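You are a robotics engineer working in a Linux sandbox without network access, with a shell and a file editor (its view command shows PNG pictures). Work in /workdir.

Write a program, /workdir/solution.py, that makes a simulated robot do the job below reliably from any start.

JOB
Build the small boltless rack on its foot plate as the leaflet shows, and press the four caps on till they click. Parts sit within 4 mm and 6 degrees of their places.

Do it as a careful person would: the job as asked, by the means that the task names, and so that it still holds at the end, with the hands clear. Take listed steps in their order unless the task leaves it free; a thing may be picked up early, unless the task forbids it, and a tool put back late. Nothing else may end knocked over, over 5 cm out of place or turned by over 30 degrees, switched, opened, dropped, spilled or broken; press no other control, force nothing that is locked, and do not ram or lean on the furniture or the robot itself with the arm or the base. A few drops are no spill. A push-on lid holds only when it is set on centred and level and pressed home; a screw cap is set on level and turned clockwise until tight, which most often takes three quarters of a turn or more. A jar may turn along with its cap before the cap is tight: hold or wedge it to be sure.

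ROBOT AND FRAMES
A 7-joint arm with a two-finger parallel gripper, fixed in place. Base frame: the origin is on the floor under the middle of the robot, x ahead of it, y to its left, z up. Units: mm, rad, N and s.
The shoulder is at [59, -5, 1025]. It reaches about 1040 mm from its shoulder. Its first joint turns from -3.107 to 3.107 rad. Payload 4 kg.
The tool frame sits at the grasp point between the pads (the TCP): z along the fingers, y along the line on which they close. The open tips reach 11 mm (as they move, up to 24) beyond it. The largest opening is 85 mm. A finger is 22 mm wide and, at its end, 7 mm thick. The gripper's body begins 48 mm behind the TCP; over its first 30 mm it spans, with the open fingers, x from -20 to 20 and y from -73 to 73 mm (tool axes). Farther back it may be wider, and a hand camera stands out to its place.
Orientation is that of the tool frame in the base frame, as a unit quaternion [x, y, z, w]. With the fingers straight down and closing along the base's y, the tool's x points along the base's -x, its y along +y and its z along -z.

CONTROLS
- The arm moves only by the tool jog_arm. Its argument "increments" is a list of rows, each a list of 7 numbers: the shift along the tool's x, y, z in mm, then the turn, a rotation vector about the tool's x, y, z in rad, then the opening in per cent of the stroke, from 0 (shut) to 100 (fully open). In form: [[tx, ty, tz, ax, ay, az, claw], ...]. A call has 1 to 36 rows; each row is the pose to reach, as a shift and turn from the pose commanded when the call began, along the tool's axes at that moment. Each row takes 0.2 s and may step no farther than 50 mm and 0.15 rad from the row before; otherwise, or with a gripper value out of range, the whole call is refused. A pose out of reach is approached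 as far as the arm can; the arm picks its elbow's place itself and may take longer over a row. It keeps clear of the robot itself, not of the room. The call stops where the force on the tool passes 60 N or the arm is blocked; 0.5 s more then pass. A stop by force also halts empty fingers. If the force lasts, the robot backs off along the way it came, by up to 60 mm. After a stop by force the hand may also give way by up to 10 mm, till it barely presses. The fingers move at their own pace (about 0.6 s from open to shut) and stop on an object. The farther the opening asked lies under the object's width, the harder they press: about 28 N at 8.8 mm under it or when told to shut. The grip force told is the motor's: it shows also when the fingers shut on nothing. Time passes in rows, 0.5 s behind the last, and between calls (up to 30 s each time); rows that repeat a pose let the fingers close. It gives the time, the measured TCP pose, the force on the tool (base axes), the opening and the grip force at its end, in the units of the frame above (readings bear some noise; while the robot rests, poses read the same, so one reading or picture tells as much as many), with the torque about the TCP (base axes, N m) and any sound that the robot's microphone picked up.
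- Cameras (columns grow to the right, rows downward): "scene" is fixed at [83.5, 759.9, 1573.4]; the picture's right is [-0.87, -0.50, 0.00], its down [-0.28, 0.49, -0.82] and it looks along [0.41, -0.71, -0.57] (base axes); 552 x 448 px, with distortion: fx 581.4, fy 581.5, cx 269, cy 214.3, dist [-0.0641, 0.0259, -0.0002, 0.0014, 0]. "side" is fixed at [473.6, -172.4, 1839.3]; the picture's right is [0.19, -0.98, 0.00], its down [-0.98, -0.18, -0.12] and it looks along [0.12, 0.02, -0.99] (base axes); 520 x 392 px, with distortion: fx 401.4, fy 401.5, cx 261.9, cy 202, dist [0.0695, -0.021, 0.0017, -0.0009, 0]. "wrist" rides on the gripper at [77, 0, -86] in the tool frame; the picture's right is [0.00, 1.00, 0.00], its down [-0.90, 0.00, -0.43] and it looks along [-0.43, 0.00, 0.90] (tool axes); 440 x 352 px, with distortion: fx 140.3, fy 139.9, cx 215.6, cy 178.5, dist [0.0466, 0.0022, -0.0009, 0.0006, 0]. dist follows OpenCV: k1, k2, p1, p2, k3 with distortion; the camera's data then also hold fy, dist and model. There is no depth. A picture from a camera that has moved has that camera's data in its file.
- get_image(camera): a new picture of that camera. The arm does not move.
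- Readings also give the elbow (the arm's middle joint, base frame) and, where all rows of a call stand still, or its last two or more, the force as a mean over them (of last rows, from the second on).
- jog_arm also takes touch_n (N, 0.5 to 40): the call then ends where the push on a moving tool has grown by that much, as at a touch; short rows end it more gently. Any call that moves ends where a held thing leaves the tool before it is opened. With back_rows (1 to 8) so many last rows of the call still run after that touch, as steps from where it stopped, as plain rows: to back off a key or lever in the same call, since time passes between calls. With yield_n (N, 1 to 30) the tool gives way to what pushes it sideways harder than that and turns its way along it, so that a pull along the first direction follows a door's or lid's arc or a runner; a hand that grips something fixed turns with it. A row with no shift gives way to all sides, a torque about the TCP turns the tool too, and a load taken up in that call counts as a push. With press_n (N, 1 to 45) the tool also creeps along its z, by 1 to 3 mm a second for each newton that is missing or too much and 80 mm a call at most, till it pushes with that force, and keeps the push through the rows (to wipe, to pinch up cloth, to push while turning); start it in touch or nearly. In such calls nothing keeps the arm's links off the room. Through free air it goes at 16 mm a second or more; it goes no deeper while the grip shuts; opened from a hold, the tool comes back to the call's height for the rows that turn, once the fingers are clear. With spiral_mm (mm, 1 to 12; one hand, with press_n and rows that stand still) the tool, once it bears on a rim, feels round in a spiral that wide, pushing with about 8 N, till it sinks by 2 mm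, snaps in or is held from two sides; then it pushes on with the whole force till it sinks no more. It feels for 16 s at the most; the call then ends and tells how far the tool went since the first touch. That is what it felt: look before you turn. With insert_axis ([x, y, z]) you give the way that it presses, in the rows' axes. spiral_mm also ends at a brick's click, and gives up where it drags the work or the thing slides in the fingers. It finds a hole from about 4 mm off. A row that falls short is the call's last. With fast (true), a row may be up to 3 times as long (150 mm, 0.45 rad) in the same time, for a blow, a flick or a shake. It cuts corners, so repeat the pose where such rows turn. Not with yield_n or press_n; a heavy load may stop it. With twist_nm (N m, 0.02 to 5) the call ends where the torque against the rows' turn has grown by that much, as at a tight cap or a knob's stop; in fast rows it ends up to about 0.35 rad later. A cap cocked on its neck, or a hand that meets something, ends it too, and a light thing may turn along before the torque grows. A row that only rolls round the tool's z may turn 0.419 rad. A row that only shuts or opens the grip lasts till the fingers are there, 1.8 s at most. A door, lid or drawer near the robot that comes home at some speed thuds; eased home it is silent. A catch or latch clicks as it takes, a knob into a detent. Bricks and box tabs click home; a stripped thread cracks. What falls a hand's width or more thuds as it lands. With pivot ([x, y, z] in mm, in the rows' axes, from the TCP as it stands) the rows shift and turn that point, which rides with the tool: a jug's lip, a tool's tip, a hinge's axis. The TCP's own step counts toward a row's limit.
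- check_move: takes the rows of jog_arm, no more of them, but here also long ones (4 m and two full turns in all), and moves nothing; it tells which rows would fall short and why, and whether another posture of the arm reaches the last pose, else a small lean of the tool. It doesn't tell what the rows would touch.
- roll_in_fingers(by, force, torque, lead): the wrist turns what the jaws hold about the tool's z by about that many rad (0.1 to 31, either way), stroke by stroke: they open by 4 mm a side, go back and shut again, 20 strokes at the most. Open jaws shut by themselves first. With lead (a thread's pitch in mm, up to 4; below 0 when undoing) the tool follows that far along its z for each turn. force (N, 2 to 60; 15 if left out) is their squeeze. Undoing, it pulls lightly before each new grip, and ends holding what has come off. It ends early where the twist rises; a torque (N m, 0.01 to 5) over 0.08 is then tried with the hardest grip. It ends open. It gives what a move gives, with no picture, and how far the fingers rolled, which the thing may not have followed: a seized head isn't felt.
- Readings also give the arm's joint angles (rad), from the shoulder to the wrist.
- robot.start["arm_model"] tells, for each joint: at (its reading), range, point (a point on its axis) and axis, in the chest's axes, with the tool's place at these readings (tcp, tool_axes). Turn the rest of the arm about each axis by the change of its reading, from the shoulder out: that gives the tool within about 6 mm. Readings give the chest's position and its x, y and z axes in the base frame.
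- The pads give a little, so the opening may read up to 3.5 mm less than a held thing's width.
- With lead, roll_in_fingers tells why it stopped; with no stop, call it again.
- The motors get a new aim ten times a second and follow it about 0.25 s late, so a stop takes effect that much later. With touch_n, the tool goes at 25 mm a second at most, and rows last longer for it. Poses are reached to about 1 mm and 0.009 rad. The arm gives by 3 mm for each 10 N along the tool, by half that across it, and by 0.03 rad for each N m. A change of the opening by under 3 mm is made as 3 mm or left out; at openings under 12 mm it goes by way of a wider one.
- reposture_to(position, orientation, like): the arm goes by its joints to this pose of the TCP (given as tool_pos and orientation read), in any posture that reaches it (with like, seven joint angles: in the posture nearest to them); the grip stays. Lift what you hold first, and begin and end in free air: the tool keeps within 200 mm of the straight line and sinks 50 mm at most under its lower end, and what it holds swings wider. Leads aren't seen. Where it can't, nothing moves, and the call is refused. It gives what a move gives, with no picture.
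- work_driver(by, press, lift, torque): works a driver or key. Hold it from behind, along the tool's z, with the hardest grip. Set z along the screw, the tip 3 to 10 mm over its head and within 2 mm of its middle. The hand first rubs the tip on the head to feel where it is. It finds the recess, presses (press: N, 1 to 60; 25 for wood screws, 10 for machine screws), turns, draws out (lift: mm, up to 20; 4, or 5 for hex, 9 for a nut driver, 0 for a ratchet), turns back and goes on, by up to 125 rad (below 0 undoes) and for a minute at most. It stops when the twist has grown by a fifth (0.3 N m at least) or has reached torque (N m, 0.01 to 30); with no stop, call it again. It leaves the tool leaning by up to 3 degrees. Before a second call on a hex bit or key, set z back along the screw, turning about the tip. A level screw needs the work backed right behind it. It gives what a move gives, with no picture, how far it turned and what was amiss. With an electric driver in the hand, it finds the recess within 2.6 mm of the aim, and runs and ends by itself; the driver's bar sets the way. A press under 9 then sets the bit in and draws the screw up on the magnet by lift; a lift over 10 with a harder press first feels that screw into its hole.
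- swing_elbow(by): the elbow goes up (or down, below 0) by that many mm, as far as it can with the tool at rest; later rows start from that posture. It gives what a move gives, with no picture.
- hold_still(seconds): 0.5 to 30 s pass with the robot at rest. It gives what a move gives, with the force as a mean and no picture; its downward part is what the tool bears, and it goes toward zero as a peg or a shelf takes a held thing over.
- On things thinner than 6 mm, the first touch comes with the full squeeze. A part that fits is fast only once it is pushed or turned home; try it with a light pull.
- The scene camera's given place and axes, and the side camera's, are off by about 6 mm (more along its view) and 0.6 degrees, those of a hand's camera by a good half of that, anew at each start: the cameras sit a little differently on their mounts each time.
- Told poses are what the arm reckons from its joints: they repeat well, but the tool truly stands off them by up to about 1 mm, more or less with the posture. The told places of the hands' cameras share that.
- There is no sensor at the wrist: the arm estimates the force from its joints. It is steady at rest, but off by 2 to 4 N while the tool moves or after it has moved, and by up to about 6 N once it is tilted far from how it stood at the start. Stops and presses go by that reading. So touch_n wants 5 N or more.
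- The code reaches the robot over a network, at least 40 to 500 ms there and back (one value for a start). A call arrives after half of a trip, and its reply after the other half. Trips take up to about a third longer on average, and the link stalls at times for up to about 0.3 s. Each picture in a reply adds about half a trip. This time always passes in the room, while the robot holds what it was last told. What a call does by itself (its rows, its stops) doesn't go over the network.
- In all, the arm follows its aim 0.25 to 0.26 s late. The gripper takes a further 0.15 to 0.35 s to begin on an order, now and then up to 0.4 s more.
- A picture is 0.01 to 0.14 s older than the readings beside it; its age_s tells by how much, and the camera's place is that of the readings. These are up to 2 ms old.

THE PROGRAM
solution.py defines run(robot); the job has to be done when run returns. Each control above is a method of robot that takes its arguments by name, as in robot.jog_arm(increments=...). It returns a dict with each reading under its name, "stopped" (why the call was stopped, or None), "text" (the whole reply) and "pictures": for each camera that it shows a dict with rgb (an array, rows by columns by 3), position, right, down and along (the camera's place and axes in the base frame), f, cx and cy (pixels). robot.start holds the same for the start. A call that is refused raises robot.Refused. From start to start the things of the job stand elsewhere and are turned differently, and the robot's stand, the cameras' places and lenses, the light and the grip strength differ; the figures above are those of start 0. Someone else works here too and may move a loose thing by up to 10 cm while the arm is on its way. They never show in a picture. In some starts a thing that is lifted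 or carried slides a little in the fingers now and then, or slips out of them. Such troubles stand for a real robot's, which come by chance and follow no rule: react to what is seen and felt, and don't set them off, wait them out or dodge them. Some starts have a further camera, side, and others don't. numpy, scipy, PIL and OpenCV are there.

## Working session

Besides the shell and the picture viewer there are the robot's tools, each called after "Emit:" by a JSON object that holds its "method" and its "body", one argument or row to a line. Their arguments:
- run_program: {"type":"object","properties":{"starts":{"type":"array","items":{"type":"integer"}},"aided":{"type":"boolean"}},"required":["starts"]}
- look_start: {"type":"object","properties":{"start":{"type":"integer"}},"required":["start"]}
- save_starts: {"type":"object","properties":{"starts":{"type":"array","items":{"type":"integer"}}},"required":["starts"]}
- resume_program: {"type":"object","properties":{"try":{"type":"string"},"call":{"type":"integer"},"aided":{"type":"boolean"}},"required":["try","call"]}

Start 0 reads:
time: 0.0
tool_pos: [397.6, -231.0, 1107.6]
orientation: [0.001, 1.0, 0.002, 0.0]
wrist_force: [0.0, 0.0, 0.0]
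wrist_torque: [0.0, 0.0, 0.0]
width: 85.3
grip_force: 0.1
joint angles: [-0.246, 0.236, 0.478, 1.41, -0.112, 1.524, -2.426]
elbow: [156.9, -31.0, 1433.1]
chest position: [0.1, -0.0, 1024.8]
chest axes: [[1.0, -0.0002, 0.0], [0.0002, 1.0, 0.0], [0.0, 0.0, 1.0]]
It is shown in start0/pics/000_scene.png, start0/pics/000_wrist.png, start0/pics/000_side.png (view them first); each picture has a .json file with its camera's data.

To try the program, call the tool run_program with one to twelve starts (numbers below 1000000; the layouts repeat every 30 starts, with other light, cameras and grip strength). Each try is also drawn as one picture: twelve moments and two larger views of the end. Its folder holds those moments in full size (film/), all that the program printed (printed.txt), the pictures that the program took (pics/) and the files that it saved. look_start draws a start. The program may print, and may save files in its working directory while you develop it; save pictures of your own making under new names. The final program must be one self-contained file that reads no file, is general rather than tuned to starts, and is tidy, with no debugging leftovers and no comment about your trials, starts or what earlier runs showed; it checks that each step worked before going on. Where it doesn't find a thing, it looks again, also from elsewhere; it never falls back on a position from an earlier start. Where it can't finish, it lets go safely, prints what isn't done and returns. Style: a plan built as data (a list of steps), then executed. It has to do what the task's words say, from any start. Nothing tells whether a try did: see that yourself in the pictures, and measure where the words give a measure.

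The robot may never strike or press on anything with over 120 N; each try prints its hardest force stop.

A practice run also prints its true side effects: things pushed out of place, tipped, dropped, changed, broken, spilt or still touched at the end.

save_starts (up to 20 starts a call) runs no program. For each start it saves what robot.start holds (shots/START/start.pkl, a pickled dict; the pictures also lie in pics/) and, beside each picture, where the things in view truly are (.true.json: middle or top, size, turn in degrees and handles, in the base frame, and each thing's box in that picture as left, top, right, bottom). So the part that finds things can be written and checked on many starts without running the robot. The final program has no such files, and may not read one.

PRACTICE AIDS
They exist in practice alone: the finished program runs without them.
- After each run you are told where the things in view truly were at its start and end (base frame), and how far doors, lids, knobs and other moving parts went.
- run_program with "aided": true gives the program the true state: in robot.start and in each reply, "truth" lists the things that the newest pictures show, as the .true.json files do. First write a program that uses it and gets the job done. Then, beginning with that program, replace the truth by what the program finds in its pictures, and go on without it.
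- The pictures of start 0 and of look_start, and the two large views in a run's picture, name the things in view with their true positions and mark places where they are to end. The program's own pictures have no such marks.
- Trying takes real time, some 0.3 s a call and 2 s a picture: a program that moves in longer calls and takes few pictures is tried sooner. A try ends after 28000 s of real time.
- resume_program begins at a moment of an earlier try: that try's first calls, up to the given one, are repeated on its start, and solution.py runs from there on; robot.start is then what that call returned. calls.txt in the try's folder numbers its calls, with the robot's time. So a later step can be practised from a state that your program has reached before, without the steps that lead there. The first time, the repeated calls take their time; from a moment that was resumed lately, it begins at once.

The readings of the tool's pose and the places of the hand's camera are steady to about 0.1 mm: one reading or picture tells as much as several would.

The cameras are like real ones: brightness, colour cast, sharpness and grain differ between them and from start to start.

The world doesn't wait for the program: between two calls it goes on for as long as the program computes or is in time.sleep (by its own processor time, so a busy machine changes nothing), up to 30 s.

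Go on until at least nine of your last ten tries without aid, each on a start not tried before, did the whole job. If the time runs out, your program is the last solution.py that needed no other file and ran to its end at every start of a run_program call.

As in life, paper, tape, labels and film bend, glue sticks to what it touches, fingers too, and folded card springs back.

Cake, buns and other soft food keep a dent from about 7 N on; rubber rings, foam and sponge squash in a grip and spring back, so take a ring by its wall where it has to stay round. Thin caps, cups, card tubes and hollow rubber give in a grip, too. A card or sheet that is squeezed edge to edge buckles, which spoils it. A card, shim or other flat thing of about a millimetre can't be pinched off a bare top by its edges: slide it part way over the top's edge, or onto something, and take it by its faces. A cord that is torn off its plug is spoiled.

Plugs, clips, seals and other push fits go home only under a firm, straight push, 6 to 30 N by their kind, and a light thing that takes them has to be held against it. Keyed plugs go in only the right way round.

```bash
cd /workdir; ls -laR . | head -50; cat start0/pics/*.json; nproc; free -g; python3 -V; pip list 2>/dev/null
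```

```text
.:
total 16
drwxr-xr-x  4 agent agent 4096 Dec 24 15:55 .
drwxr-xr-x 22 root  root  4096 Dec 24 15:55 ..
drwxr-xr-x  2 agent agent 4096 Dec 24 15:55 pics
drwxr-xr-x  3 agent agent 4096 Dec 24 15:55 start0

./pics:
total 8
drwxr-xr-x 2 agent agent 4096 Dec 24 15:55 .
drwxr-xr-x 4 agent agent 4096 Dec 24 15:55 ..

./start0:
total 12
drwxr-xr-x 3 agent agent 4096 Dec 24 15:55 .
drwxr-xr-x 4 agent agent 4096 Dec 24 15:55 ..
drwxr-xr-x 2 agent agent 4096 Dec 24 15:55 pics

./start0/pics:
total 936
drwxr-xr-x 2 agent agent   4096 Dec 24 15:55 .
drwxr-xr-x 3 agent agent   4096 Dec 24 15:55 ..
-rw-r--r-- 1 agent agent    272 Jan  1  1970 000_scene.json
-rw-r--r-- 1 agent agent 382247 Jan  1  1970 000_scene.png
-rw-r--r-- 1 agent agent    275 Jan  1  1970 000_side.json
-rw-r--r-- 1 agent agent 317347 Jan  1  1970 000_side.png
-rw-r--r-- 1 agent agent    270 Jan  1  1970 000_wrist.json
-rw-r--r-- 1 agent agent 232655 Jan  1  1970 000_wrist.png
{"position": [83.5, 759.9, 1573.4], "right": [-0.8666, -0.499, 0.0], "down": [-0.2821, 0.49, -0.8248], "along": [0.4116, -0.7148, -0.5654], "f": 581.4, "cx": 269.0, "cy": 214.3, "fy": 581.5, "dist": [-0.0641, 0.0259, -0.0002, 0.0014, 0], "model": "radial", "age_s": 0.088}{"position": [473.6, -172.4, 1839.3], "right": [0.1861, -0.9825, 0.0], "down": [-0.9753, -0.1847, -0.1212], "along": [0.1191, 0.0226, -0.9926], "f": 401.4, "cx": 261.9, "cy": 202.0, "fy": 401.5, "dist": [0.0695, -0.021, 0.0017, -0.0009, 0], "model": "radial", "age_s": 0.066}{"position": [321.6, -231.1, 1193.6], "right": [0.002, 1.0, 0.0032], "down": [0.9021, -0.0032, 0.4314], "along": [0.4314, 0.002, -0.9021], "f": 140.3, "cx": 215.6, "cy": 178.5, "fy": 139.9, "dist": [0.0466, 0.0022, -0.0009, 0.0006, 0], "model": "radial", "age_s": 0.027}2
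               total        used        free      shared  buff/cache   available
Mem:               3           0           3           0           0           3
Swap:              0           0           0
Python 3.13.15
```

View /workdir/start0/pics/000_scene.png

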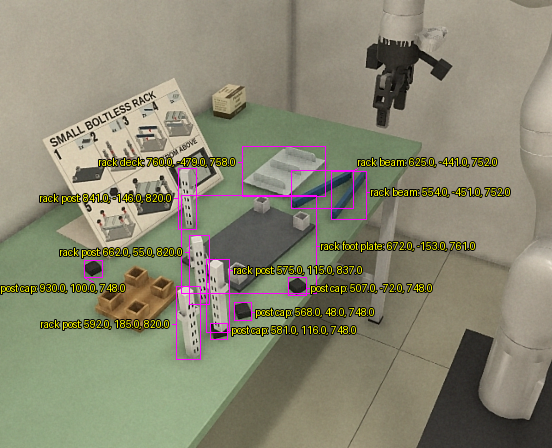

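View /workdir/start0/pics/000_wrist.png

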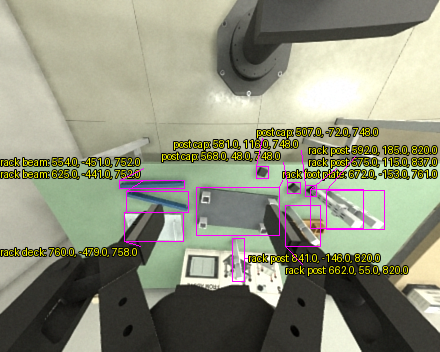

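View /workdir/start0/pics/000_side.png

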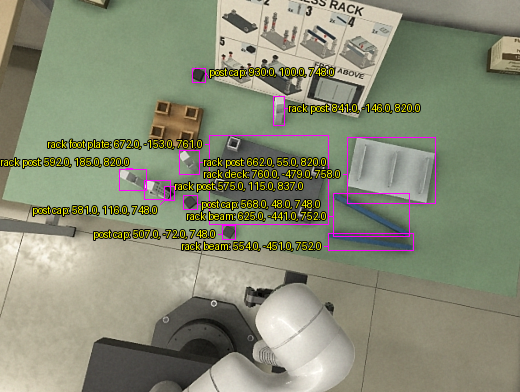

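Emit:
{"method": "save_starts", "body": {
  "starts": [0,1,2,3,4,5,6,7,8,9,10,11,12,13,14,15,16,17,18,19]
}}

```text
shots/0: start.pkl, pics/000_scene.true.json, pics/000_wrist.true.json, pics/000_side.true.json
shots/1: start.pkl, pics/000_scene.true.json, pics/000_wrist.true.json, pics/000_side.true.json
shots/2: start.pkl, pics/000_scene.true.json, pics/000_wrist.true.json, pics/000_side.true.json
shots/3: start.pkl, pics/000_scene.true.json, pics/000_wrist.true.json, pics/000_side.true.json
shots/4: start.pkl, pics/000_scene.true.json, pics/000_wrist.true.json, pics/000_side.true.json
shots/5: start.pkl, pics/000_scene.true.json, pics/000_wrist.true.json, pics/000_side.true.json
shots/6: start.pkl, pics/000_scene.true.json, pics/000_wrist.true.json, pics/000_side.true.json
shots/7: start.pkl, pics/000_scene.true.json, pics/000_wrist.true.json, pics/000_side.true.json
shots/8: start.pkl, pics/000_scene.true.json, pics/000_wrist.true.json, pics/000_side.true.json
shots/9: start.pkl, pics/000_scene.true.json, pics/000_wrist.true.json, pics/000_side.true.json
shots/10: start.pkl, pics/000_scene.true.json, pics/000_wrist.true.json, pics/000_side.true.json
shots/11: start.pkl, pics/000_scene.true.json, pics/000_wrist.true.json, pics/000_side.true.json
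shots/12: start.pkl, pics/000_scene.true.json, pics/000_wrist.true.json, pics/000_side.true.json
shots/13: start.pkl, pics/000_scene.true.json, pics/000_wrist.true.json, pics/000_side.true.json
shots/14: start.pkl, pics/000_scene.true.json, pics/000_wrist.true.json, pics/000_side.true.json
shots/15: start.pkl, pics/000_scene.true.json, pics/000_wrist.true.json, pics/000_side.true.json
shots/16: start.pkl, pics/000_scene.true.json, pics/000_wrist.true.json, pics/000_side.true.json
shots/17: start.pkl, pics/000_scene.true.json, pics/000_wrist.true.json, pics/000_side.true.json
shots/18: start.pkl, pics/000_scene.true.json, pics/000_wrist.true.json, pics/000_side.true.json
shots/19: start.pkl, pics/000_scene.true.json, pics/000_wrist.true.json, pics/000_side.true.json
```

```bash
cd /workdir; ls -R shots | head -40; cat shots/0/pics/*true.json | head -200
```

```text
shots:
0
1
10
11
12
13
14
15
16
17
18
19
2
3
4
5
6
7
8
9

shots/0:
pics
start.pkl

shots/0/pics:
000_scene.json
000_scene.png
000_scene.true.json
000_side.json
000_side.png
000_side.true.json
000_wrist.json
000_wrist.png
000_wrist.true.json

shots/1:
pics
start.pkl
{"time_s": 0.0, "things": [{"name": "rack foot plate", "centre": [672.0, -153.0, 761.0], "size": [290.0, 170.0, 42.0], "yaw": -97.0, "tilt": 0, "foot_top_z": [740.0, 782.0], "box": [181, 195, 316, 293]}, {"name": "rack post", "centre": [841.0, -146.0, 820.0], "size": [36.0, 20.0, 160.0], "yaw": -162.0, "tilt": 0, "foot_top_z": [740.0, 900.0], "box": [178, 168, 196, 229]}, {"name": "rack post", "centre": [662.0, 55.0, 820.0], "size": [36.0, 20.0, 160.0], "yaw": -134.0, "tilt": 0, "foot_top_z": [740.0, 900.0], "box": [189, 235, 209, 304]}, {"name": "rack post", "centre": [575.0, 115.0, 837.0], "size": [36.0, 20.0, 160.0], "yaw": 174.0, "tilt": 1, "foot_top_z":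 [757.0, 917.0], "box": [206, 259, 229, 332]}, {"name": "rack post", "centre": [592.0, 185.0, 820.0], "size": [36.0, 20.0, 160.0], "yaw": -102.0, "tilt": 0, "foot_top_z": [740.0, 900.0], "box": [176, 286, 200, 359]}, {"name": "rack beam", "centre": [625.0, -441.0, 752.0], "size": [218.0, 12.0, 24.0], "yaw": -108.0, "tilt": 0, "foot_top_z": [740.0, 764.0], "box": [291, 170, 353, 208]}, {"name": "rack beam", "centre": [554.0, -451.0, 752.0], "size": [218.0, 12.0, 24.0], "yaw": 92.0, "tilt": 0, "foot_top_z": [740.0, 764.0], "box": [331, 171, 366, 219]}, {"name": "rack deck", "centre": [760.0, -479.0, 758.0], "size": [217.0, 141.0, 36.0], "yaw": -92.0, "tilt": 0, "foot_top_z": [740.0, 776.0], "box": [242, 146, 325, 196]}, {"name": "post cap", "centre": [568.0, 48.0, 748.0], "size": [27.0, 27.0, 17.0], "yaw": 141.0, "tilt": 0, "foot_top_z": [740.0, 757.0], "box": [234, 302, 251, 320]}, {"name": "post cap", "centre": [581.0, 116.0, 748.0], "size": [27.0, 27.0, 17.0], "yaw": 49.0, "tilt": 0, "foot_top_z": [740.0, 757.0], "box": [210, 323, 227, 339]}, {"name": "post cap", "centre": [507.0, -72.0, 748.0], "size": [27.0, 27.0, 17.0], "yaw": -21.0, "tilt": 0, "foot_top_z": [740.0, 757.0], "box": [288, 277, 306, 295]}, {"name": "post cap", "centre": [930.0, 100.0, 748.0], "size": [27.0, 27.0, 17.0], "yaw": 76.0, "tilt": 0, "foot_top_z": [740.0, 757.0], "box": [84, 260, 102, 277]}]}{"time_s": 0.0, "things": [{"name": "rack foot plate", "centre": [672.0, -153.0, 761.0], "size": [290.0, 170.0, 42.0], "yaw": -97.0, "tilt": 0, "foot_top_z": [740.0, 782.0], "box": [209, 135, 328, 224]}, {"name": "rack post", "centre": [841.0, -146.0, 820.0], "size": [36.0, 20.0, 160.0], "yaw": -162.0, "tilt": 0, "foot_top_z": [740.0, 900.0], "box": [273, 96, 284, 125]}, {"name": "rack post", "centre": [662.0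, 55.0, 820.0], "size": [36.0, 20.0, 160.0], "yaw": -134.0, "tilt": 0, "foot_top_z": [740.0, 900.0], "box": [179, 150, 199, 174]}, {"name": "rack post", "centre": [575.0, 115.0, 837.0], "size": [36.0, 20.0, 160.0], "yaw": 174.0, "tilt": 1, "foot_top_z": [757.0, 917.0], "box": [144, 180, 170, 199]}, {"name": "rack post", "centre": [592.0, 185.0, 820.0], "size": [36.0, 20.0, 160.0], "yaw": -102.0, "tilt": 0, "foot_top_z": [740.0, 900.0], "box": [119, 169, 146, 190]}, {"name": "rack beam", "centre": [625.0, -441.0, 752.0], "size": [218.0, 12.0, 24.0], "yaw": -108.0, "tilt": 0, "foot_top_z": [740.0, 764.0], "box": [333, 193, 409, 236]}, {"name": "rack beam", "centre": [554.0, -451.0, 752.0], "size": [218.0, 12.0, 24.0], "yaw": 92.0, "tilt": 0, "foot_top_z": [740.0, 764.0], "box": [328, 233, 413, 250]}, {"name": "rack deck", "centre": [760.0, -479.0, 758.0], "size": [217.0, 141.0, 36.0], "yaw": -92.0, "tilt": 0, "foot_top_z": [740.0, 776.0], "box": [347, 137, 435, 203]}, {"name": "post cap", "centre": [568.0, 48.0, 748.0], "size": [27.0, 27.0, 17.0], "yaw": 141.0, "tilt": 0, "foot_top_z": [740.0, 757.0], "box": [183, 195, 197, 209]}, {"name": "post cap", "centre": [581.0, 116.0, 748.0], "size": [27.0, 27.0, 17.0], "yaw": 49.0, "tilt": 0, "foot_top_z": [740.0, 757.0], "box": [164, 186, 174, 200]}, {"name": "post cap", "centre": [507.0, -72.0, 748.0], "size": [27.0, 27.0, 17.0], "yaw": -21.0, "tilt": 0, "foot_top_z": [740.0, 757.0], "box": [222, 225, 235, 239]}, {"name": "post cap", "centre": [930.0, 100.0, 748.0], "size": [27.0, 27.0, 17.0], "yaw": 76.0, "tilt": 0, "foot_top_z": [740.0, 757.0], "box": [192, 68, 205, 82]}]}{"time_s": 0.0, "things": [{"name": "rack foot plate", "centre": [672.0, -153.0, 761.0], "size": [290.0, 170.0, 42.0], "yaw": -97.0, "tilt": 0, "foot_top_z":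 [740.0, 782.0], "box": [196, 187, 279, 235]}, {"name": "rack post", "centre": [841.0, -146.0, 820.0], "size": [36.0, 20.0, 160.0], "yaw": -162.0, "tilt": 0, "foot_top_z": [740.0, 900.0], "box": [232, 238, 244, 281]}, {"name": "rack post", "centre": [662.0, 55.0, 820.0], "size": [36.0, 20.0, 160.0], "yaw": -134.0, "tilt": 0, "foot_top_z": [740.0, 900.0], "box": [285, 205, 320, 246]}, {"name": "rack post", "centre": [575.0, 115.0, 837.0], "size": [36.0, 20.0, 160.0], "yaw": 174.0, "tilt": 1, "foot_top_z": [757.0, 917.0], "box": [310, 189, 363, 228]}, {"name": "rack post", "centre": [592.0, 185.0, 820.0], "size": [36.0, 20.0, 160.0], "yaw": -102.0, "tilt": 0, "foot_top_z": [740.0, 900.0], "box": [326, 190, 384, 229]}, {"name": "rack beam", "centre": [625.0, -441.0, 752.0], "size": [218.0, 12.0, 24.0], "yaw": -108.0, "tilt": 0, "foot_top_z": [740.0, 764.0], "box": [126, 191, 188, 212]}, {"name": "rack beam", "centre": [554.0, -451.0, 752.0], "size": [218.0, 12.0, 24.0], "yaw": 92.0, "tilt": 0, "foot_top_z": [740.0, 764.0], "box": [119, 180, 184, 188]}, {"name": "rack deck", "centre": [760.0, -479.0, 758.0], "size": [217.0, 141.0, 36.0], "yaw": -92.0, "tilt": 0, "foot_top_z": [740.0, 776.0], "box": [124, 212, 183, 241]}, {"name": "post cap", "centre": [568.0, 48.0, 748.0], "size": [27.0, 27.0, 17.0], "yaw": 141.0, "tilt": 0, "foot_top_z": [740.0, 757.0], "box": [287, 182, 300, 193]}, {"name": "post cap", "centre": [581.0, 116.0, 748.0], "size": [27.0, 27.0, 17.0], "yaw": 49.0, "tilt": 0, "foot_top_z": [740.0, 757.0], "box": [305, 185, 316, 196]}, {"name": "post cap", "centre": [507.0, -72.0, 748.0], "size": [27.0, 27.0, 17.0], "yaw": -21.0, "tilt": 0, "foot_top_z": [740.0, 757.0], "box": [256, 166, 268, 178]}, {"name": "post cap", "centre": [930.0, 100.0, 748.0], "size": [27.0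, 27.0, 17.0], "yaw": 76.0, "tilt": 0, "foot_top_z": [740.0, 757.0]}]}
```

```bash
cd /workdir; cat > view.py <<'E'
import pickle, numpy as np, cv2, json
from PIL import Image
s=pickle.load(open('shots/0/start.pkl','rb'))
for k,v in s.items():
    if k=='pictures':
        for c,p in v.items(): print(c,{a:(b if a!='rgb' else b.shape) for a,b in p.items()})
    else: print(k,v)
im=Image.fromarray(s['pictures']['scene']['rgb'])
im.crop((30,60,400,380)).resize((1480,1280),Image.BICUBIC).save('v1.png')
im=Image.fromarray(s['pictures']['side']['rgb'])
im.crop((100,0,460,270)).resize((1440,1080),Image.BICUBIC).save('v2.png')
E
python3 view.py; python3 -c "
import cv2, scipy, numpy; print(cv2.__version__, scipy.__version__, numpy.__version__)
import importlib
for m in ['torch','sklearn','numba','matplotlib','skimage','mujoco','jax','tensorflow']:
    try: importlib.import_module(m); print(m,'ok')
    except Exception as e: print(m,'no')
"; which gcc g++ cc
```

```text
stopped None
text time: 0.0
tool_pos: [397.6, -231.0, 1107.6]
orientation: [0.001, 1.0, 0.002, 0.0]
wrist_force: [0.0, 0.0, 0.0]
wrist_torque: [0.0, 0.0, 0.0]
width: 85.3
grip_force: 0.1
joint angles: [-0.246, 0.236, 0.478, 1.41, -0.112, 1.524, -2.426]
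elbow: [156.9, -31.0, 1433.1]
chest position: [0.1, -0.0, 1024.8]
chest axes: [[1.0, -0.0002, 0.0], [0.0002, 1.0, 0.0], [0.0, 0.0, 1.0]]
time 0.0
tool_pos [397.6, -231.0, 1107.6]
orientation [0.001, 1.0, 0.002, 0.0]
wrist_force [0.0, 0.0, 0.0]
wrist_torque [0.0, 0.0, 0.0]
width 85.3
grip_force 0.1
joint angles [-0.246, 0.236, 0.478, 1.41, -0.112, 1.524, -2.426]
elbow [156.9, -31.0, 1433.1]
chest position [0.1, -0.0, 1024.8]
chest axes [[1.0, -0.0002, 0.0], [0.0002, 1.0, 0.0], [0.0, 0.0, 1.0]]
scene {'position': array([  83.5,  759.9, 1573.4]), 'right': array([-0.8666, -0.499 ,  0.    ]), 'down': array([-0.2821,  0.49  , -0.8248]), 'along': array([ 0.4116, -0.7148, -0.5654]), 'f': 581.4, 'cx': 269.0, 'cy': 214.3, 'fy': 581.5, 'dist': array([-0.0641,  0.0259, -0.0002,  0.0014,  0.    ]), 'model': 'radial', 'age_s': 0.088, 'rgb': (448, 552, 3)}
wrist {'position': array([ 321.6, -231.1, 1193.6]), 'right': array([0.002 , 1.    , 0.0032]), 'down': array([ 0.9021, -0.0032,  0.4314]), 'along': array([ 0.4314,  0.002 , -0.9021]), 'f': 140.3, 'cx': 215.6, 'cy': 178.5, 'fy': 139.9, 'dist': array([ 0.0466,  0.0022, -0.0009,  0.0006,  0.    ]), 'model': 'radial', 'age_s': 0.027, 'rgb': (352, 440, 3)}
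side {'position': array([ 473.6, -172.4, 1839.3]), 'right': array([ 0.1861, -0.9825,  0.    ]), 'down': array([-0.9753, -0.1847, -0.1212]), 'along': array([ 0.1191,  0.0226, -0.9926]), 'f': 401.4, 'cx': 261.9, 'cy': 202.0, 'fy': 401.5, 'dist': array([ 0.0695, -0.021 ,  0.0017, -0.0009,  0.    ]), 'model': 'radial', 'age_s': 0.066, 'rgb': (392, 520, 3)}
arm_model {'at': [-0.24644, 0.23597, 0.47805, 1.41023, -0.11153, 1.52332, -2.42531], 'range': [[-3.05433, 3.05433], [-2.19911, 2.19911], [-3.05433, 3.05433], [0.03491, 2.53073], [-3.05433, 3.05433], [-2.04204, 2.04204], [-3.05433, 3.05433]], 'point': [[60.0, 0.0, -128.4], [58.7, -5.2, 0.0], [104.8, -23.4, 204.6], [156.7, -30.6, 408.4], [317.5, -162.8, 397.4], [397.3, -232.4, 392.2], [397.5, -231.5, 224.7]], 'axis': [[0.0, 0.0, 1.0], [0.244, 0.9698, 0.0], [-0.2267, 0.057, -0.9723], [0.6504, 0.7519, -0.1075], [-0.7519, 0.6575, 0.0494], [0.6584, 0.7527, 0.0036], [-0.0008, -0.0041, 1.0]], 'slides': [False, False, False, False, False, False, False], 'tcp': [397.7, -231.0, 82.7], 'tool_axes': [[-1.0, 0.0023, -0.0008], [0.0023, 1.0, 0.0041], [0.0008, 0.0041, -1.0]]}
4.12.0 1.16.1 2.3.5
torch no
sklearn no
numba no
matplotlib no
skimage no
mujoco ok
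jax no
tensorflow nowhich: no gcc in (/usr/local/sbin:/usr/local/bin:/usr/sbin:/usr/bin:/sbin:/bin)
which: no g++ in (/usr/local/sbin:/usr/local/bin:/usr/sbin:/usr/bin:/sbin:/bin)
which: no cc in (/usr/local/sbin:/usr/local/bin:/usr/sbin:/usr/bin:/sbin:/bin)
```

View /workdir/v1.png

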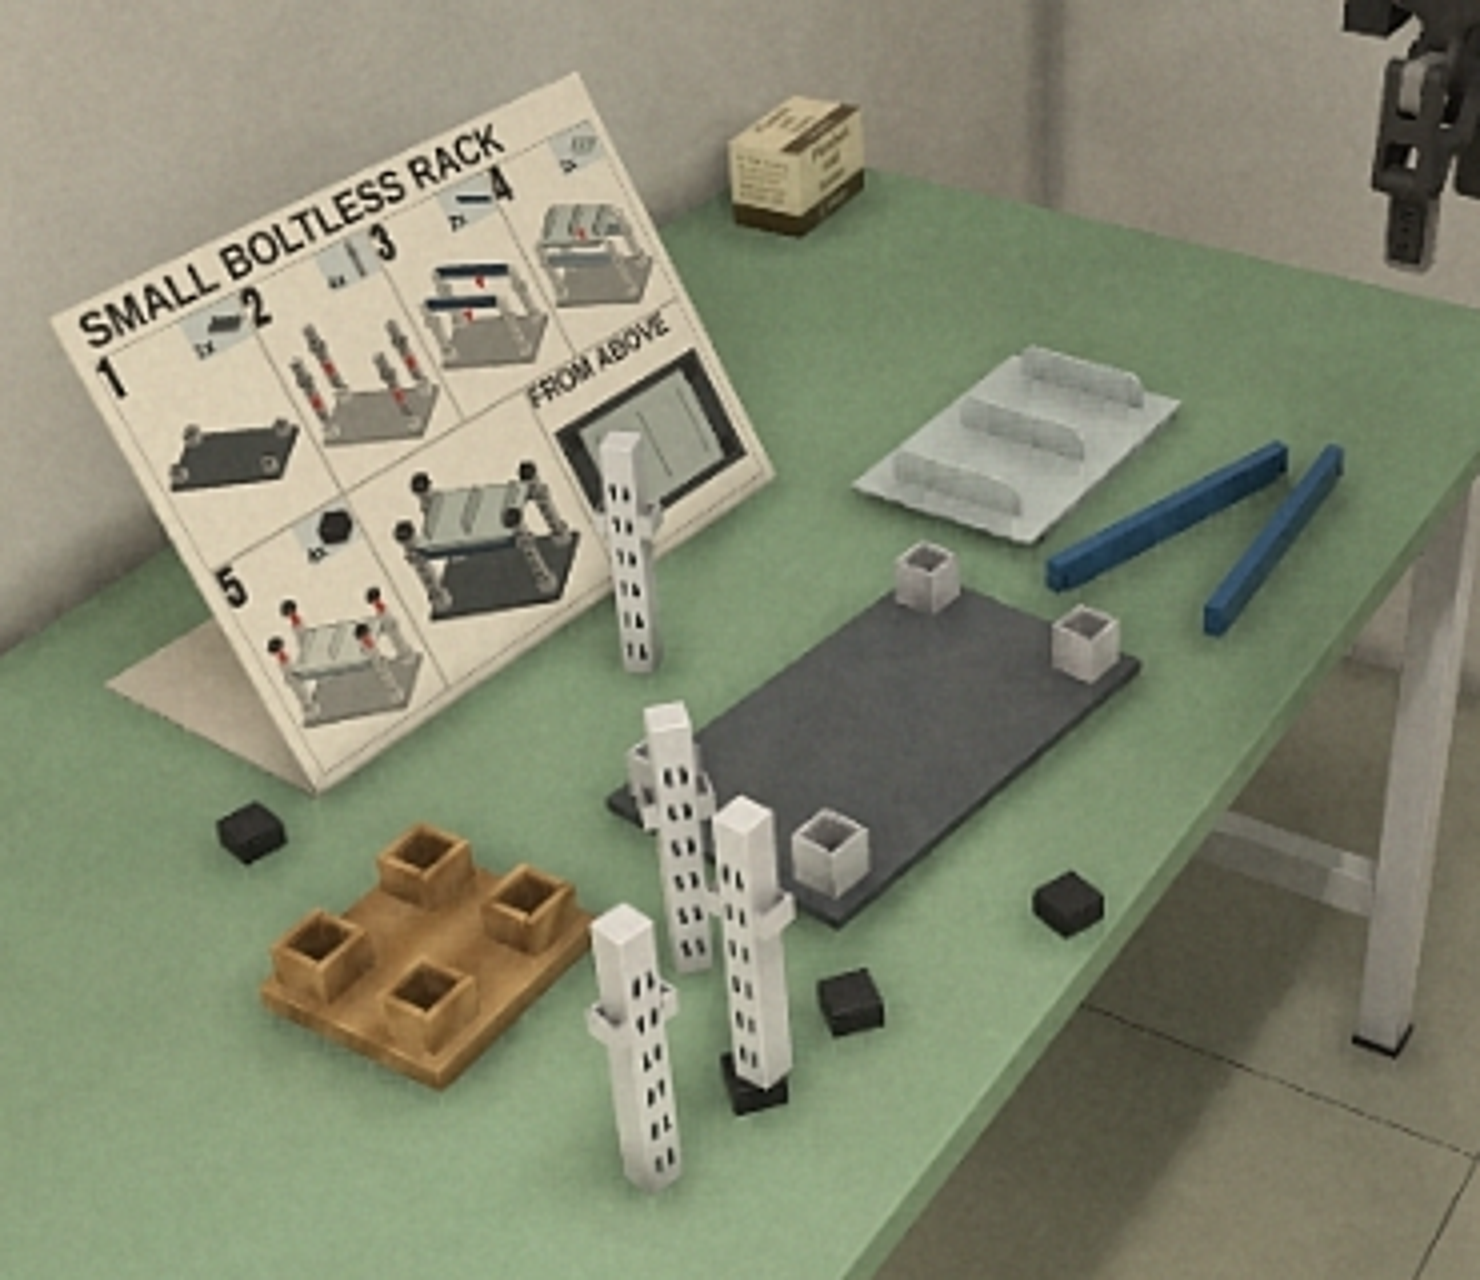

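View /workdir/v2.png

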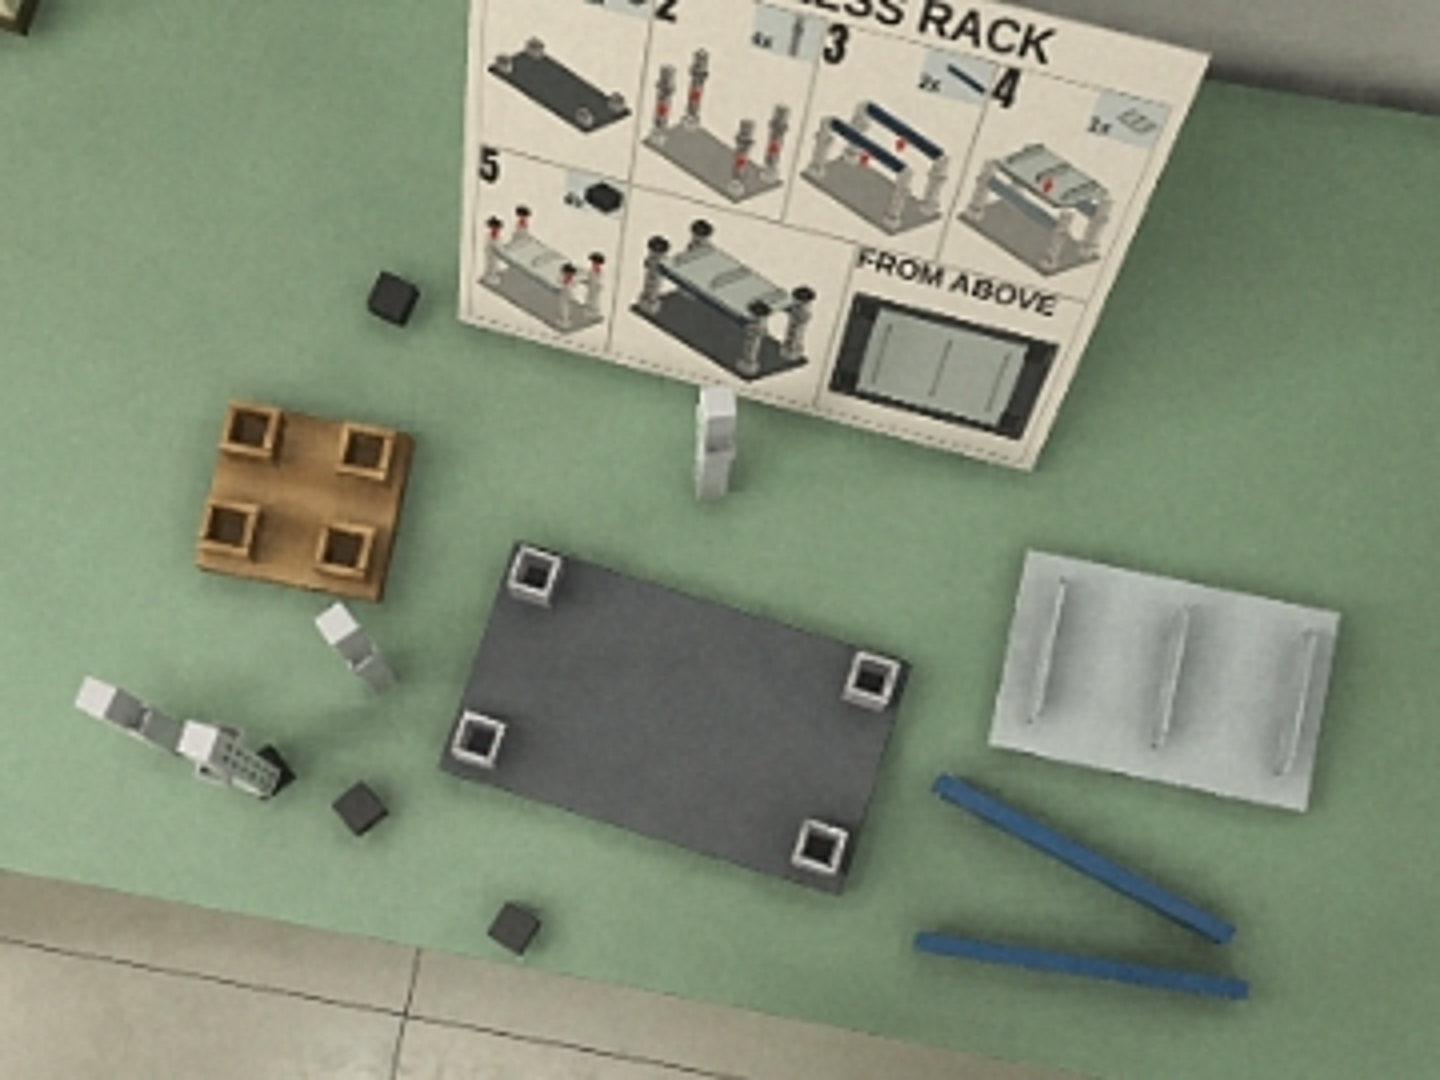

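Emit:
{"method": "save_starts", "body": {
  "starts": [20,21,22,23,24,25,26,27,28,29,30,31,32,33,34,35,36,37,38,39]
}}

```text
shots/20: start.pkl, pics/000_scene.true.json, pics/000_wrist.true.json, pics/000_side.true.json
shots/21: start.pkl, pics/000_scene.true.json, pics/000_wrist.true.json, pics/000_side.true.json
shots/22: start.pkl, pics/000_scene.true.json, pics/000_wrist.true.json, pics/000_side.true.json
shots/23: start.pkl, pics/000_scene.true.json, pics/000_wrist.true.json, pics/000_side.true.json
shots/24: start.pkl, pics/000_scene.true.json, pics/000_wrist.true.json, pics/000_side.true.json
shots/25: start.pkl, pics/000_scene.true.json, pics/000_wrist.true.json, pics/000_side.true.json
shots/26: start.pkl, pics/000_scene.true.json, pics/000_wrist.true.json, pics/000_side.true.json
shots/27: start.pkl, pics/000_scene.true.json, pics/000_wrist.true.json, pics/000_side.true.json
shots/28: start.pkl, pics/000_scene.true.json, pics/000_wrist.true.json, pics/000_side.true.json
shots/29: start.pkl, pics/000_scene.true.json, pics/000_wrist.true.json, pics/000_side.true.json
shots/30: start.pkl, pics/000_scene.true.json, pics/000_wrist.true.json, pics/000_side.true.json
shots/31: start.pkl, pics/000_scene.true.json, pics/000_wrist.true.json, pics/000_side.true.json
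shots/32: start.pkl, pics/000_scene.true.json, pics/000_wrist.true.json, pics/000_side.true.json
shots/33: start.pkl, pics/000_scene.true.json, pics/000_wrist.true.json, pics/000_side.true.json
shots/34: start.pkl, pics/000_scene.true.json, pics/000_wrist.true.json, pics/000_side.true.json
shots/35: start.pkl, pics/000_scene.true.json, pics/000_wrist.true.json, pics/000_side.true.json
shots/36: start.pkl, pics/000_scene.true.json, pics/000_wrist.true.json, pics/000_side.true.json
shots/37: start.pkl, pics/000_scene.true.json, pics/000_wrist.true.json, pics/000_side.true.json
shots/38: start.pkl, pics/000_scene.true.json, pics/000_wrist.true.json, pics/000_side.true.json
shots/39: start.pkl, pics/000_scene.true.json, pics/000_wrist.true.json, pics/000_side.true.json
```

```bash
cd /workdir; cat > view.py <<'E'
import pickle, numpy as np, cv2, json,glob,os
from PIL import Image, ImageDraw
for g in range(5):
    W=Image.new('RGB',(3*600,2*480))
    for i in range(6):
        n=g*6+i
        s=pickle.load(open(f'shots/{n}/start.pkl','rb'))
        im=Image.fromarray(s['pictures']['scene']['rgb'])
        ImageDraw.Draw(im).text((5,5),str(n),fill=(255,0,0))
        W.paste(im,((i%3)*600,(i//3)*480))
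    W.save(f'm{g}.png')
for n in range(40):
    s=pickle.load(open(f'shots/{n}/start.pkl','rb'))
    print(n,s['tool_pos'],s['orientation'],s['chest position'],s['arm_model']['point'][1],{k:(v['rgb'].shape[:2],v['f'],v['position'].tolist()) for k,v in s['pictures'].items()})
E
python3 view.py
```

```text
0 [397.6, -231.0, 1107.6] [0.001, 1.0, 0.002, 0.0] [0.1, -0.0, 1024.8] [58.7, -5.2, 0.0] {'scene': ((448, 552), 581.4, [83.5, 759.9, 1573.4]), 'wrist': ((352, 440), 140.3, [321.6, -231.1, 1193.6]), 'side': ((392, 520), 401.4, [473.6, -172.4, 1839.3])}
1 [399.2, 140.4, 1038.7] [0.001, 1.0, 0.0, 0.0] [-0.1, 0.1, 1024.7] [57.9, -4.9, 0.0] {'scene': ((448, 552), 395.0, [212.1, -870.2, 1653.7]), 'wrist': ((352, 440), 140.3, [322.7, 139.9, 1124.9]), 'side': ((392, 520), 481.5, [183.1, -150.9, 1855.5])}
2 [398.7, 138.9, 1014.8] [0.001, 1.0, 0.002, 0.003] [0.1, 0.0, 1024.8] [58.4, -5.1, 0.0] {'scene': ((448, 552), 519.8, [261.5, -893.5, 2011.2]), 'wrist': ((352, 440), 140.3, [322.0, 139.2, 1100.4]), 'side': ((392, 520), 367.3, [354.9, -299.5, 1894.7])}
3 [446.5, -109.7, 1035.1] [0.0, 1.0, 0.0, 0.0] [-0.0, -0.1, 1024.7] [61.2, -5.2, 0.0] {'scene': ((448, 552), 449.8, [110.8, 486.8, 1437.2]), 'wrist': ((352, 440), 140.3, [368.8, -110.2, 1121.5]), 'side': ((392, 520), 321.7, [331.8, 31.5, 1817.6])}
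4 [473.9, 5.2, 1016.4] [-0.001, 1.0, -0.001, 0.0] [-0.1, 0.0, 1024.8] [56.1, -3.7, 0.0] {'scene': ((448, 552), 466.1, [76.1, 652.1, 1450.0]), 'wrist': ((352, 440), 140.3, [396.7, 5.1, 1102.5]), 'side': ((392, 520), 528.5, [-4.3, -150.5, 2260.3])}
5 [469.8, 193.1, 1065.2] [0.0, 1.0, 0.0, 0.0] [-0.0, -0.1, 1024.9] [60.4, -5.4, 0.0] {'scene': ((448, 552), 581.4, [114.6, -836.2, 1919.2]), 'wrist': ((352, 440), 140.3, [392.4, 193.1, 1151.1]), 'side': ((392, 520), 364.5, [371.2, -243.0, 1862.6])}
6 [308.3, -341.3, 1036.3] [0.0, 1.0, 0.0, 0.0] [0.0, 0.1, 1024.9] [55.6, -3.1, 0.0] {'scene': ((448, 552), 581.4, [-145.9, 608.7, 2297.5]), 'wrist': ((352, 440), 140.3, [231.2, -342.1, 1122.5]), 'side': ((392, 520), 359.3, [405.2, -247.1, 1876.9])}
7 [430.9, 158.9, 1052.6] [-0.001, 1.0, -0.001, 0.0] [0.1, -0.1, 1024.7] [59.8, -5.4, 0.0] {'scene': ((448, 552), 421.6, [67.7, -612.2, 1681.5]), 'wrist': ((352, 440), 140.3, [354.8, 158.2, 1138.9]), 'side': ((392, 520), 485.3, [368.9, -81.4, 1852.5])}
8 [355.4, 237.1, 1107.0] [-0.001, 1.0, 0.0, 0.0] [-0.0, -0.1, 1024.7] [62.4, -4.8, 0.0] {'scene': ((448, 552), 484.0, [249.5, -806.4, 1533.5]), 'wrist': ((352, 440), 140.3, [278.0, 237.6, 1193.3]), 'side': ((392, 520), 414.7, [275.3, -174.4, 1869.8])}
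9 [459.1, 24.6, 1064.5] [-0.001, 1.0, -0.001, 0.002] [-0.1, 0.1, 1024.8] [56.2, -3.8, 0.0] {'scene': ((448, 552), 472.7, [306.7, -700.5, 1722.5]), 'wrist': ((352, 440), 140.3, [381.6, 24.1, 1150.3]), 'side': ((392, 520), 372.0, [562.5, 178.6, 1873.4])}
10 [459.4, 5.7, 1028.8] [-0.001, 1.0, -0.001, 0.0] [0.2, -0.0, 1024.6] [56.1, -3.7, 0.0] {'scene': ((448, 552), 495.5, [335.5, -755.4, 1778.9]), 'wrist': ((352, 440), 140.3, [383.6, 5.2, 1115.0]), 'side': ((392, 520), 528.5, [69.2, -5.2, 2229.4])}
11 [521.2, -154.4, 1028.5] [0.0, 1.0, 0.0, 0.0] [0.1, 0.1, 1024.8] [60.4, -5.4, 0.0] {'scene': ((448, 552), 490.6, [599.1, 538.2, 1446.0]), 'wrist': ((352, 440), 140.3, [445.0, -154.9, 1114.7]), 'side': ((392, 520), 358.6, [726.5, -78.0, 1846.1])}
12 [508.6, -110.7, 1005.3] [0.0, 1.0, 0.0, 0.0] [-0.1, 0.0, 1024.8] [61.5, -5.2, 0.0] {'scene': ((448, 552), 559.3, [182.9, 530.7, 1490.0]), 'wrist': ((352, 440), 140.3, [431.5, -109.7, 1091.4]), 'side': ((392, 520), 503.3, [188.7, -570.0, 2212.5])}
13 [426.9, -35.7, 1082.0] [0.0, 1.0, -0.002, 0.0] [-0.1, 0.0, 1024.8] [64.4, -3.1, 0.0] {'scene': ((448, 552), 507.7, [240.1, 543.0, 1565.1]), 'wrist': ((352, 440), 140.3, [350.7, -36.0, 1168.4]), 'side': ((392, 520), 328.2, [336.7, -91.2, 1854.7])}
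14 [548.0, 25.6, 1008.0] [0.0, 1.0, 0.0, 0.001] [-0.2, 0.1, 1024.9] [57.3, -4.7, 0.0] {'scene': ((448, 552), 581.4, [28.4, -908.9, 1968.1]), 'wrist': ((352, 440), 140.3, [470.6, 26.4, 1094.1]), 'side': ((392, 520), 396.5, [344.5, -222.6, 1930.5])}
15 [492.8, -31.9, 1003.9] [0.001, 1.0, 0.0, 0.001] [0.1, -0.1, 1024.8] [63.7, -3.9, 0.0] {'scene': ((448, 552), 408.5, [285.8, -647.2, 1695.1]), 'wrist': ((352, 440), 140.3, [416.2, -30.8, 1089.9]), 'side': ((392, 520), 351.3, [456.1, -6.8, 1856.3])}
16 [480.0, 254.4, 1017.6] [0.0, 1.0, 0.0, 0.0] [-0.0, -0.0, 1024.7] [61.4, -5.2, 0.0] {'scene': ((448, 552), 556.9, [173.6, -958.2, 1968.7]), 'wrist': ((352, 440), 140.3, [403.7, 254.7, 1103.9]), 'side': ((392, 520), 416.2, [462.0, -37.0, 1960.1])}
17 [334.5, -315.0, 1061.5] [0.001, 1.0, 0.0, 0.0] [-0.1, 0.0, 1024.8] [56.0, -3.5, 0.0] {'scene': ((448, 552), 581.4, [205.1, 964.3, 1583.6]), 'wrist': ((352, 440), 140.3, [258.8, -315.1, 1147.6]), 'side': ((392, 520), 486.7, [257.9, -122.8, 1900.5])}
18 [428.6, -16.0, 1100.0] [0.0, 1.0, 0.0, 0.001] [0.0, -0.1, 1025.0] [64.7, 2.5, 0.0] {'scene': ((448, 552), 521.2, [191.9, 689.2, 1439.9]), 'wrist': ((352, 440), 140.3, [350.9, -16.8, 1186.0]), 'side': ((392, 520), 528.5, [874.4, -407.2, 2223.5])}
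19 [459.5, -24.3, 1075.6] [0.0, 1.0, 0.0, 0.001] [-0.0, 0.0, 1024.7] [64.5, 3.0, 0.0] {'scene': ((448, 552), 452.7, [189.3, -775.7, 1640.2]), 'wrist': ((352, 440), 140.3, [381.7, -23.8, 1161.7]), 'side': ((392, 520), 453.3, [694.1, -159.6, 1872.4])}
20 [437.5, -32.6, 1068.2] [0.0, 1.0, 0.0, 0.001] [0.2, 0.1, 1024.7] [64.7, 2.6, 0.0] {'scene': ((448, 552), 581.4, [-39.0, 646.3, 1905.4]), 'wrist': ((352, 440), 140.3, [360.0, -32.0, 1154.3]), 'side': ((392, 520), 528.5, [106.8, -89.1, 2244.8])}
21 [404.0, 186.4, 1062.3] [0.0, 1.0, 0.0, 0.0] [-0.0, -0.1, 1024.7] [59.8, -5.4, 0.0] {'scene': ((448, 552), 547.9, [6.7, -569.5, 1670.6]), 'wrist': ((352, 440), 140.3, [327.6, 185.8, 1148.4]), 'side': ((392, 520), 448.4, [538.1, -10.1, 1944.8])}
22 [418.6, -46.5, 1093.9] [0.001, 1.0, 0.0, 0.001] [0.0, -0.1, 1024.9] [64.4, -3.1, 0.0] {'scene': ((448, 552), 527.2, [371.9, 539.8, 1654.8]), 'wrist': ((352, 440), 140.3, [342.8, -46.4, 1180.1]), 'side': ((392, 520), 407.1, [445.0, -233.1, 1942.8])}
23 [419.6, 129.6, 1105.8] [0.0, 1.0, 0.001, 0.001] [-0.0, 0.0, 1024.8] [57.8, -4.9, 0.0] {'scene': ((448, 552), 488.0, [42.6, -840.4, 1617.2]), 'wrist': ((352, 440), 140.3, [343.0, 128.9, 1191.8]), 'side': ((392, 520), 528.5, [260.3, -144.2, 1946.1])}
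24 [218.1, -405.3, 1050.0] [0.001, 1.0, 0.0, 0.001] [0.1, 0.0, 1024.7] [55.1, -2.1, 0.0] {'scene': ((448, 552), 500.4, [190.9, 449.7, 1610.2]), 'wrist': ((352, 440), 140.3, [141.6, -404.2, 1136.1]), 'side': ((392, 520), 439.4, [269.4, -471.0, 1861.4])}
25 [499.9, -212.8, 1038.6] [0.0, 1.0, 0.0, 0.0] [0.1, -0.0, 1024.9] [59.7, -5.4, 0.0] {'scene': ((448, 552), 480.1, [380.1, 701.6, 1503.8]), 'wrist': ((352, 440), 140.3, [423.5, -213.4, 1124.7]), 'side': ((392, 520), 528.2, [180.6, 183.8, 2238.8])}
26 [429.0, -164.9, 1086.3] [0.0, 1.0, -0.001, 0.001] [0.0, -0.3, 1024.8] [59.9, -5.4, 0.0] {'scene': ((448, 552), 581.4, [38.8, 604.2, 1983.4]), 'wrist': ((352, 440), 140.3, [352.6, -165.9, 1172.5]), 'side': ((392, 520), 429.4, [741.2, 181.2, 1902.5])}
27 [477.1, 260.0, 1008.3] [0.001, 1.0, 0.0, 0.0] [-0.1, 0.1, 1024.6] [62.0, -5.0, 0.0] {'scene': ((448, 552), 463.3, [72.4, -762.6, 1488.1]), 'wrist': ((352, 440), 140.3, [400.2, 259.4, 1094.5]), 'side': ((392, 520), 478.8, [465.2, -92.6, 1903.3])}
28 [448.8, 138.7, 1072.7] [0.002, 1.0, -0.001, 0.0] [-0.1, 0.1, 1024.8] [58.2, -5.1, 0.0] {'scene': ((448, 552), 401.7, [-141.2, 423.8, 1546.1]), 'wrist': ((352, 440), 140.3, [372.7, 139.9, 1158.7]), 'side': ((392, 520), 379.0, [391.4, 19.9, 1869.7])}
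29 [506.8, 60.9, 1042.1] [0.0, 1.0, 0.0, 0.0] [0.0, 0.0, 1024.7] [57.3, -4.7, 0.0] {'scene': ((448, 552), 441.4, [63.8, -1095.0, 1487.9]), 'wrist': ((352, 440), 140.3, [429.6, 62.1, 1128.4]), 'side': ((392, 520), 329.0, [161.3, -502.8, 1920.9])}
30 [459.9, -10.6, 1068.1] [0.0, 1.0, -0.001, 0.0] [-0.0, 0.1, 1024.9] [64.3, -3.2, 0.0] {'scene': ((448, 552), 430.9, [154.0, -612.7, 1600.8]), 'wrist': ((352, 440), 140.3, [382.2, -11.0, 1153.9]), 'side': ((392, 520), 384.2, [717.2, -322.8, 1838.2])}
31 [522.8, 148.8, 1084.1] [0.0, 1.0, 0.0, 0.0] [-0.0, -0.1, 1024.7] [59.4, -5.3, 0.0] {'scene': ((448, 552), 551.5, [70.0, -1198.0, 1784.7]), 'wrist': ((352, 440), 140.3, [446.8, 149.5, 1170.1]), 'side': ((392, 520), 389.6, [296.8, -310.2, 1892.7])}
32 [480.0, -127.4, 1031.5] [-0.001, 1.0, 0.001, 0.0] [0.2, 0.0, 1024.8] [61.5, -5.1, 0.0] {'scene': ((448, 552), 449.4, [224.3, 512.7, 1601.6]), 'wrist': ((352, 440), 140.3, [403.9, -127.2, 1117.5]), 'side': ((392, 520), 406.9, [321.3, -101.3, 1898.6])}
33 [345.2, -303.6, 1085.6] [0.0, 1.0, 0.0, 0.0] [-0.1, -0.1, 1024.7] [56.1, -3.7, 0.0] {'scene': ((448, 552), 451.2, [83.0, 423.4, 1488.0]), 'wrist': ((352, 440), 140.3, [268.9, -303.3, 1171.9]), 'side': ((392, 520), 333.9, [366.9, -182.2, 1846.3])}
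34 [308.0, -316.9, 1041.8] [0.0, 1.0, 0.0, 0.0] [-0.2, 0.1, 1024.8] [55.8, -3.4, 0.0] {'scene': ((448, 552), 504.9, [297.9, 536.2, 1703.0]), 'wrist': ((352, 440), 140.3, [232.2, -316.5, 1127.9]), 'side': ((392, 520), 418.1, [160.7, -438.7, 1915.9])}
35 [457.2, 48.4, 1045.9] [0.001, 1.0, 0.0, 0.0] [0.1, -0.2, 1024.7] [56.8, -4.3, 0.0] {'scene': ((448, 552), 439.1, [353.0, -739.3, 1604.7]), 'wrist': ((352, 440), 140.3, [380.1, 47.7, 1132.2]), 'side': ((392, 520), 528.5, [177.0, -80.1, 2193.6])}
36 [438.9, 296.1, 1083.7] [0.0, 1.0, 0.0, 0.0] [0.1, -0.2, 1024.9] [63.0, -4.4, 0.0] {'scene': ((448, 552), 548.0, [213.6, -891.7, 1912.5]), 'wrist': ((352, 440), 140.3, [361.0, 295.9, 1169.9]), 'side': ((392, 520), 399.7, [519.5, -51.8, 1893.8])}
37 [423.5, 92.3, 1094.0] [0.003, 1.0, 0.002, 0.0] [0.1, -0.0, 1024.8] [56.6, -4.1, 0.0] {'scene': ((448, 552), 581.4, [53.1, -825.0, 2005.4]), 'wrist': ((352, 440), 140.3, [347.2, 92.9, 1179.9]), 'side': ((392, 520), 468.5, [183.6, -258.1, 1813.9])}
38 [315.1, -283.7, 1059.2] [-0.001, 1.0, -0.001, 0.0] [-0.0, -0.1, 1024.8] [56.0, -3.6, 0.0] {'scene': ((448, 552), 497.3, [67.7, 454.5, 1584.6]), 'wrist': ((352, 440), 140.3, [237.6, -283.7, 1145.1]), 'side': ((392, 520), 503.8, [389.9, -116.0, 1899.7])}
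39 [286.3, -365.0, 1101.5] [0.0, 1.0, 0.0, 0.0] [0.2, -0.2, 1024.7] [56.3, -3.9, 0.0] {'scene': ((448, 552), 494.6, [284.2, 460.5, 1665.3]), 'wrist': ((352, 440), 140.3, [208.8, -365.1, 1187.6]), 'side': ((392, 520), 475.7, [232.3, -179.2, 1870.3])}
```

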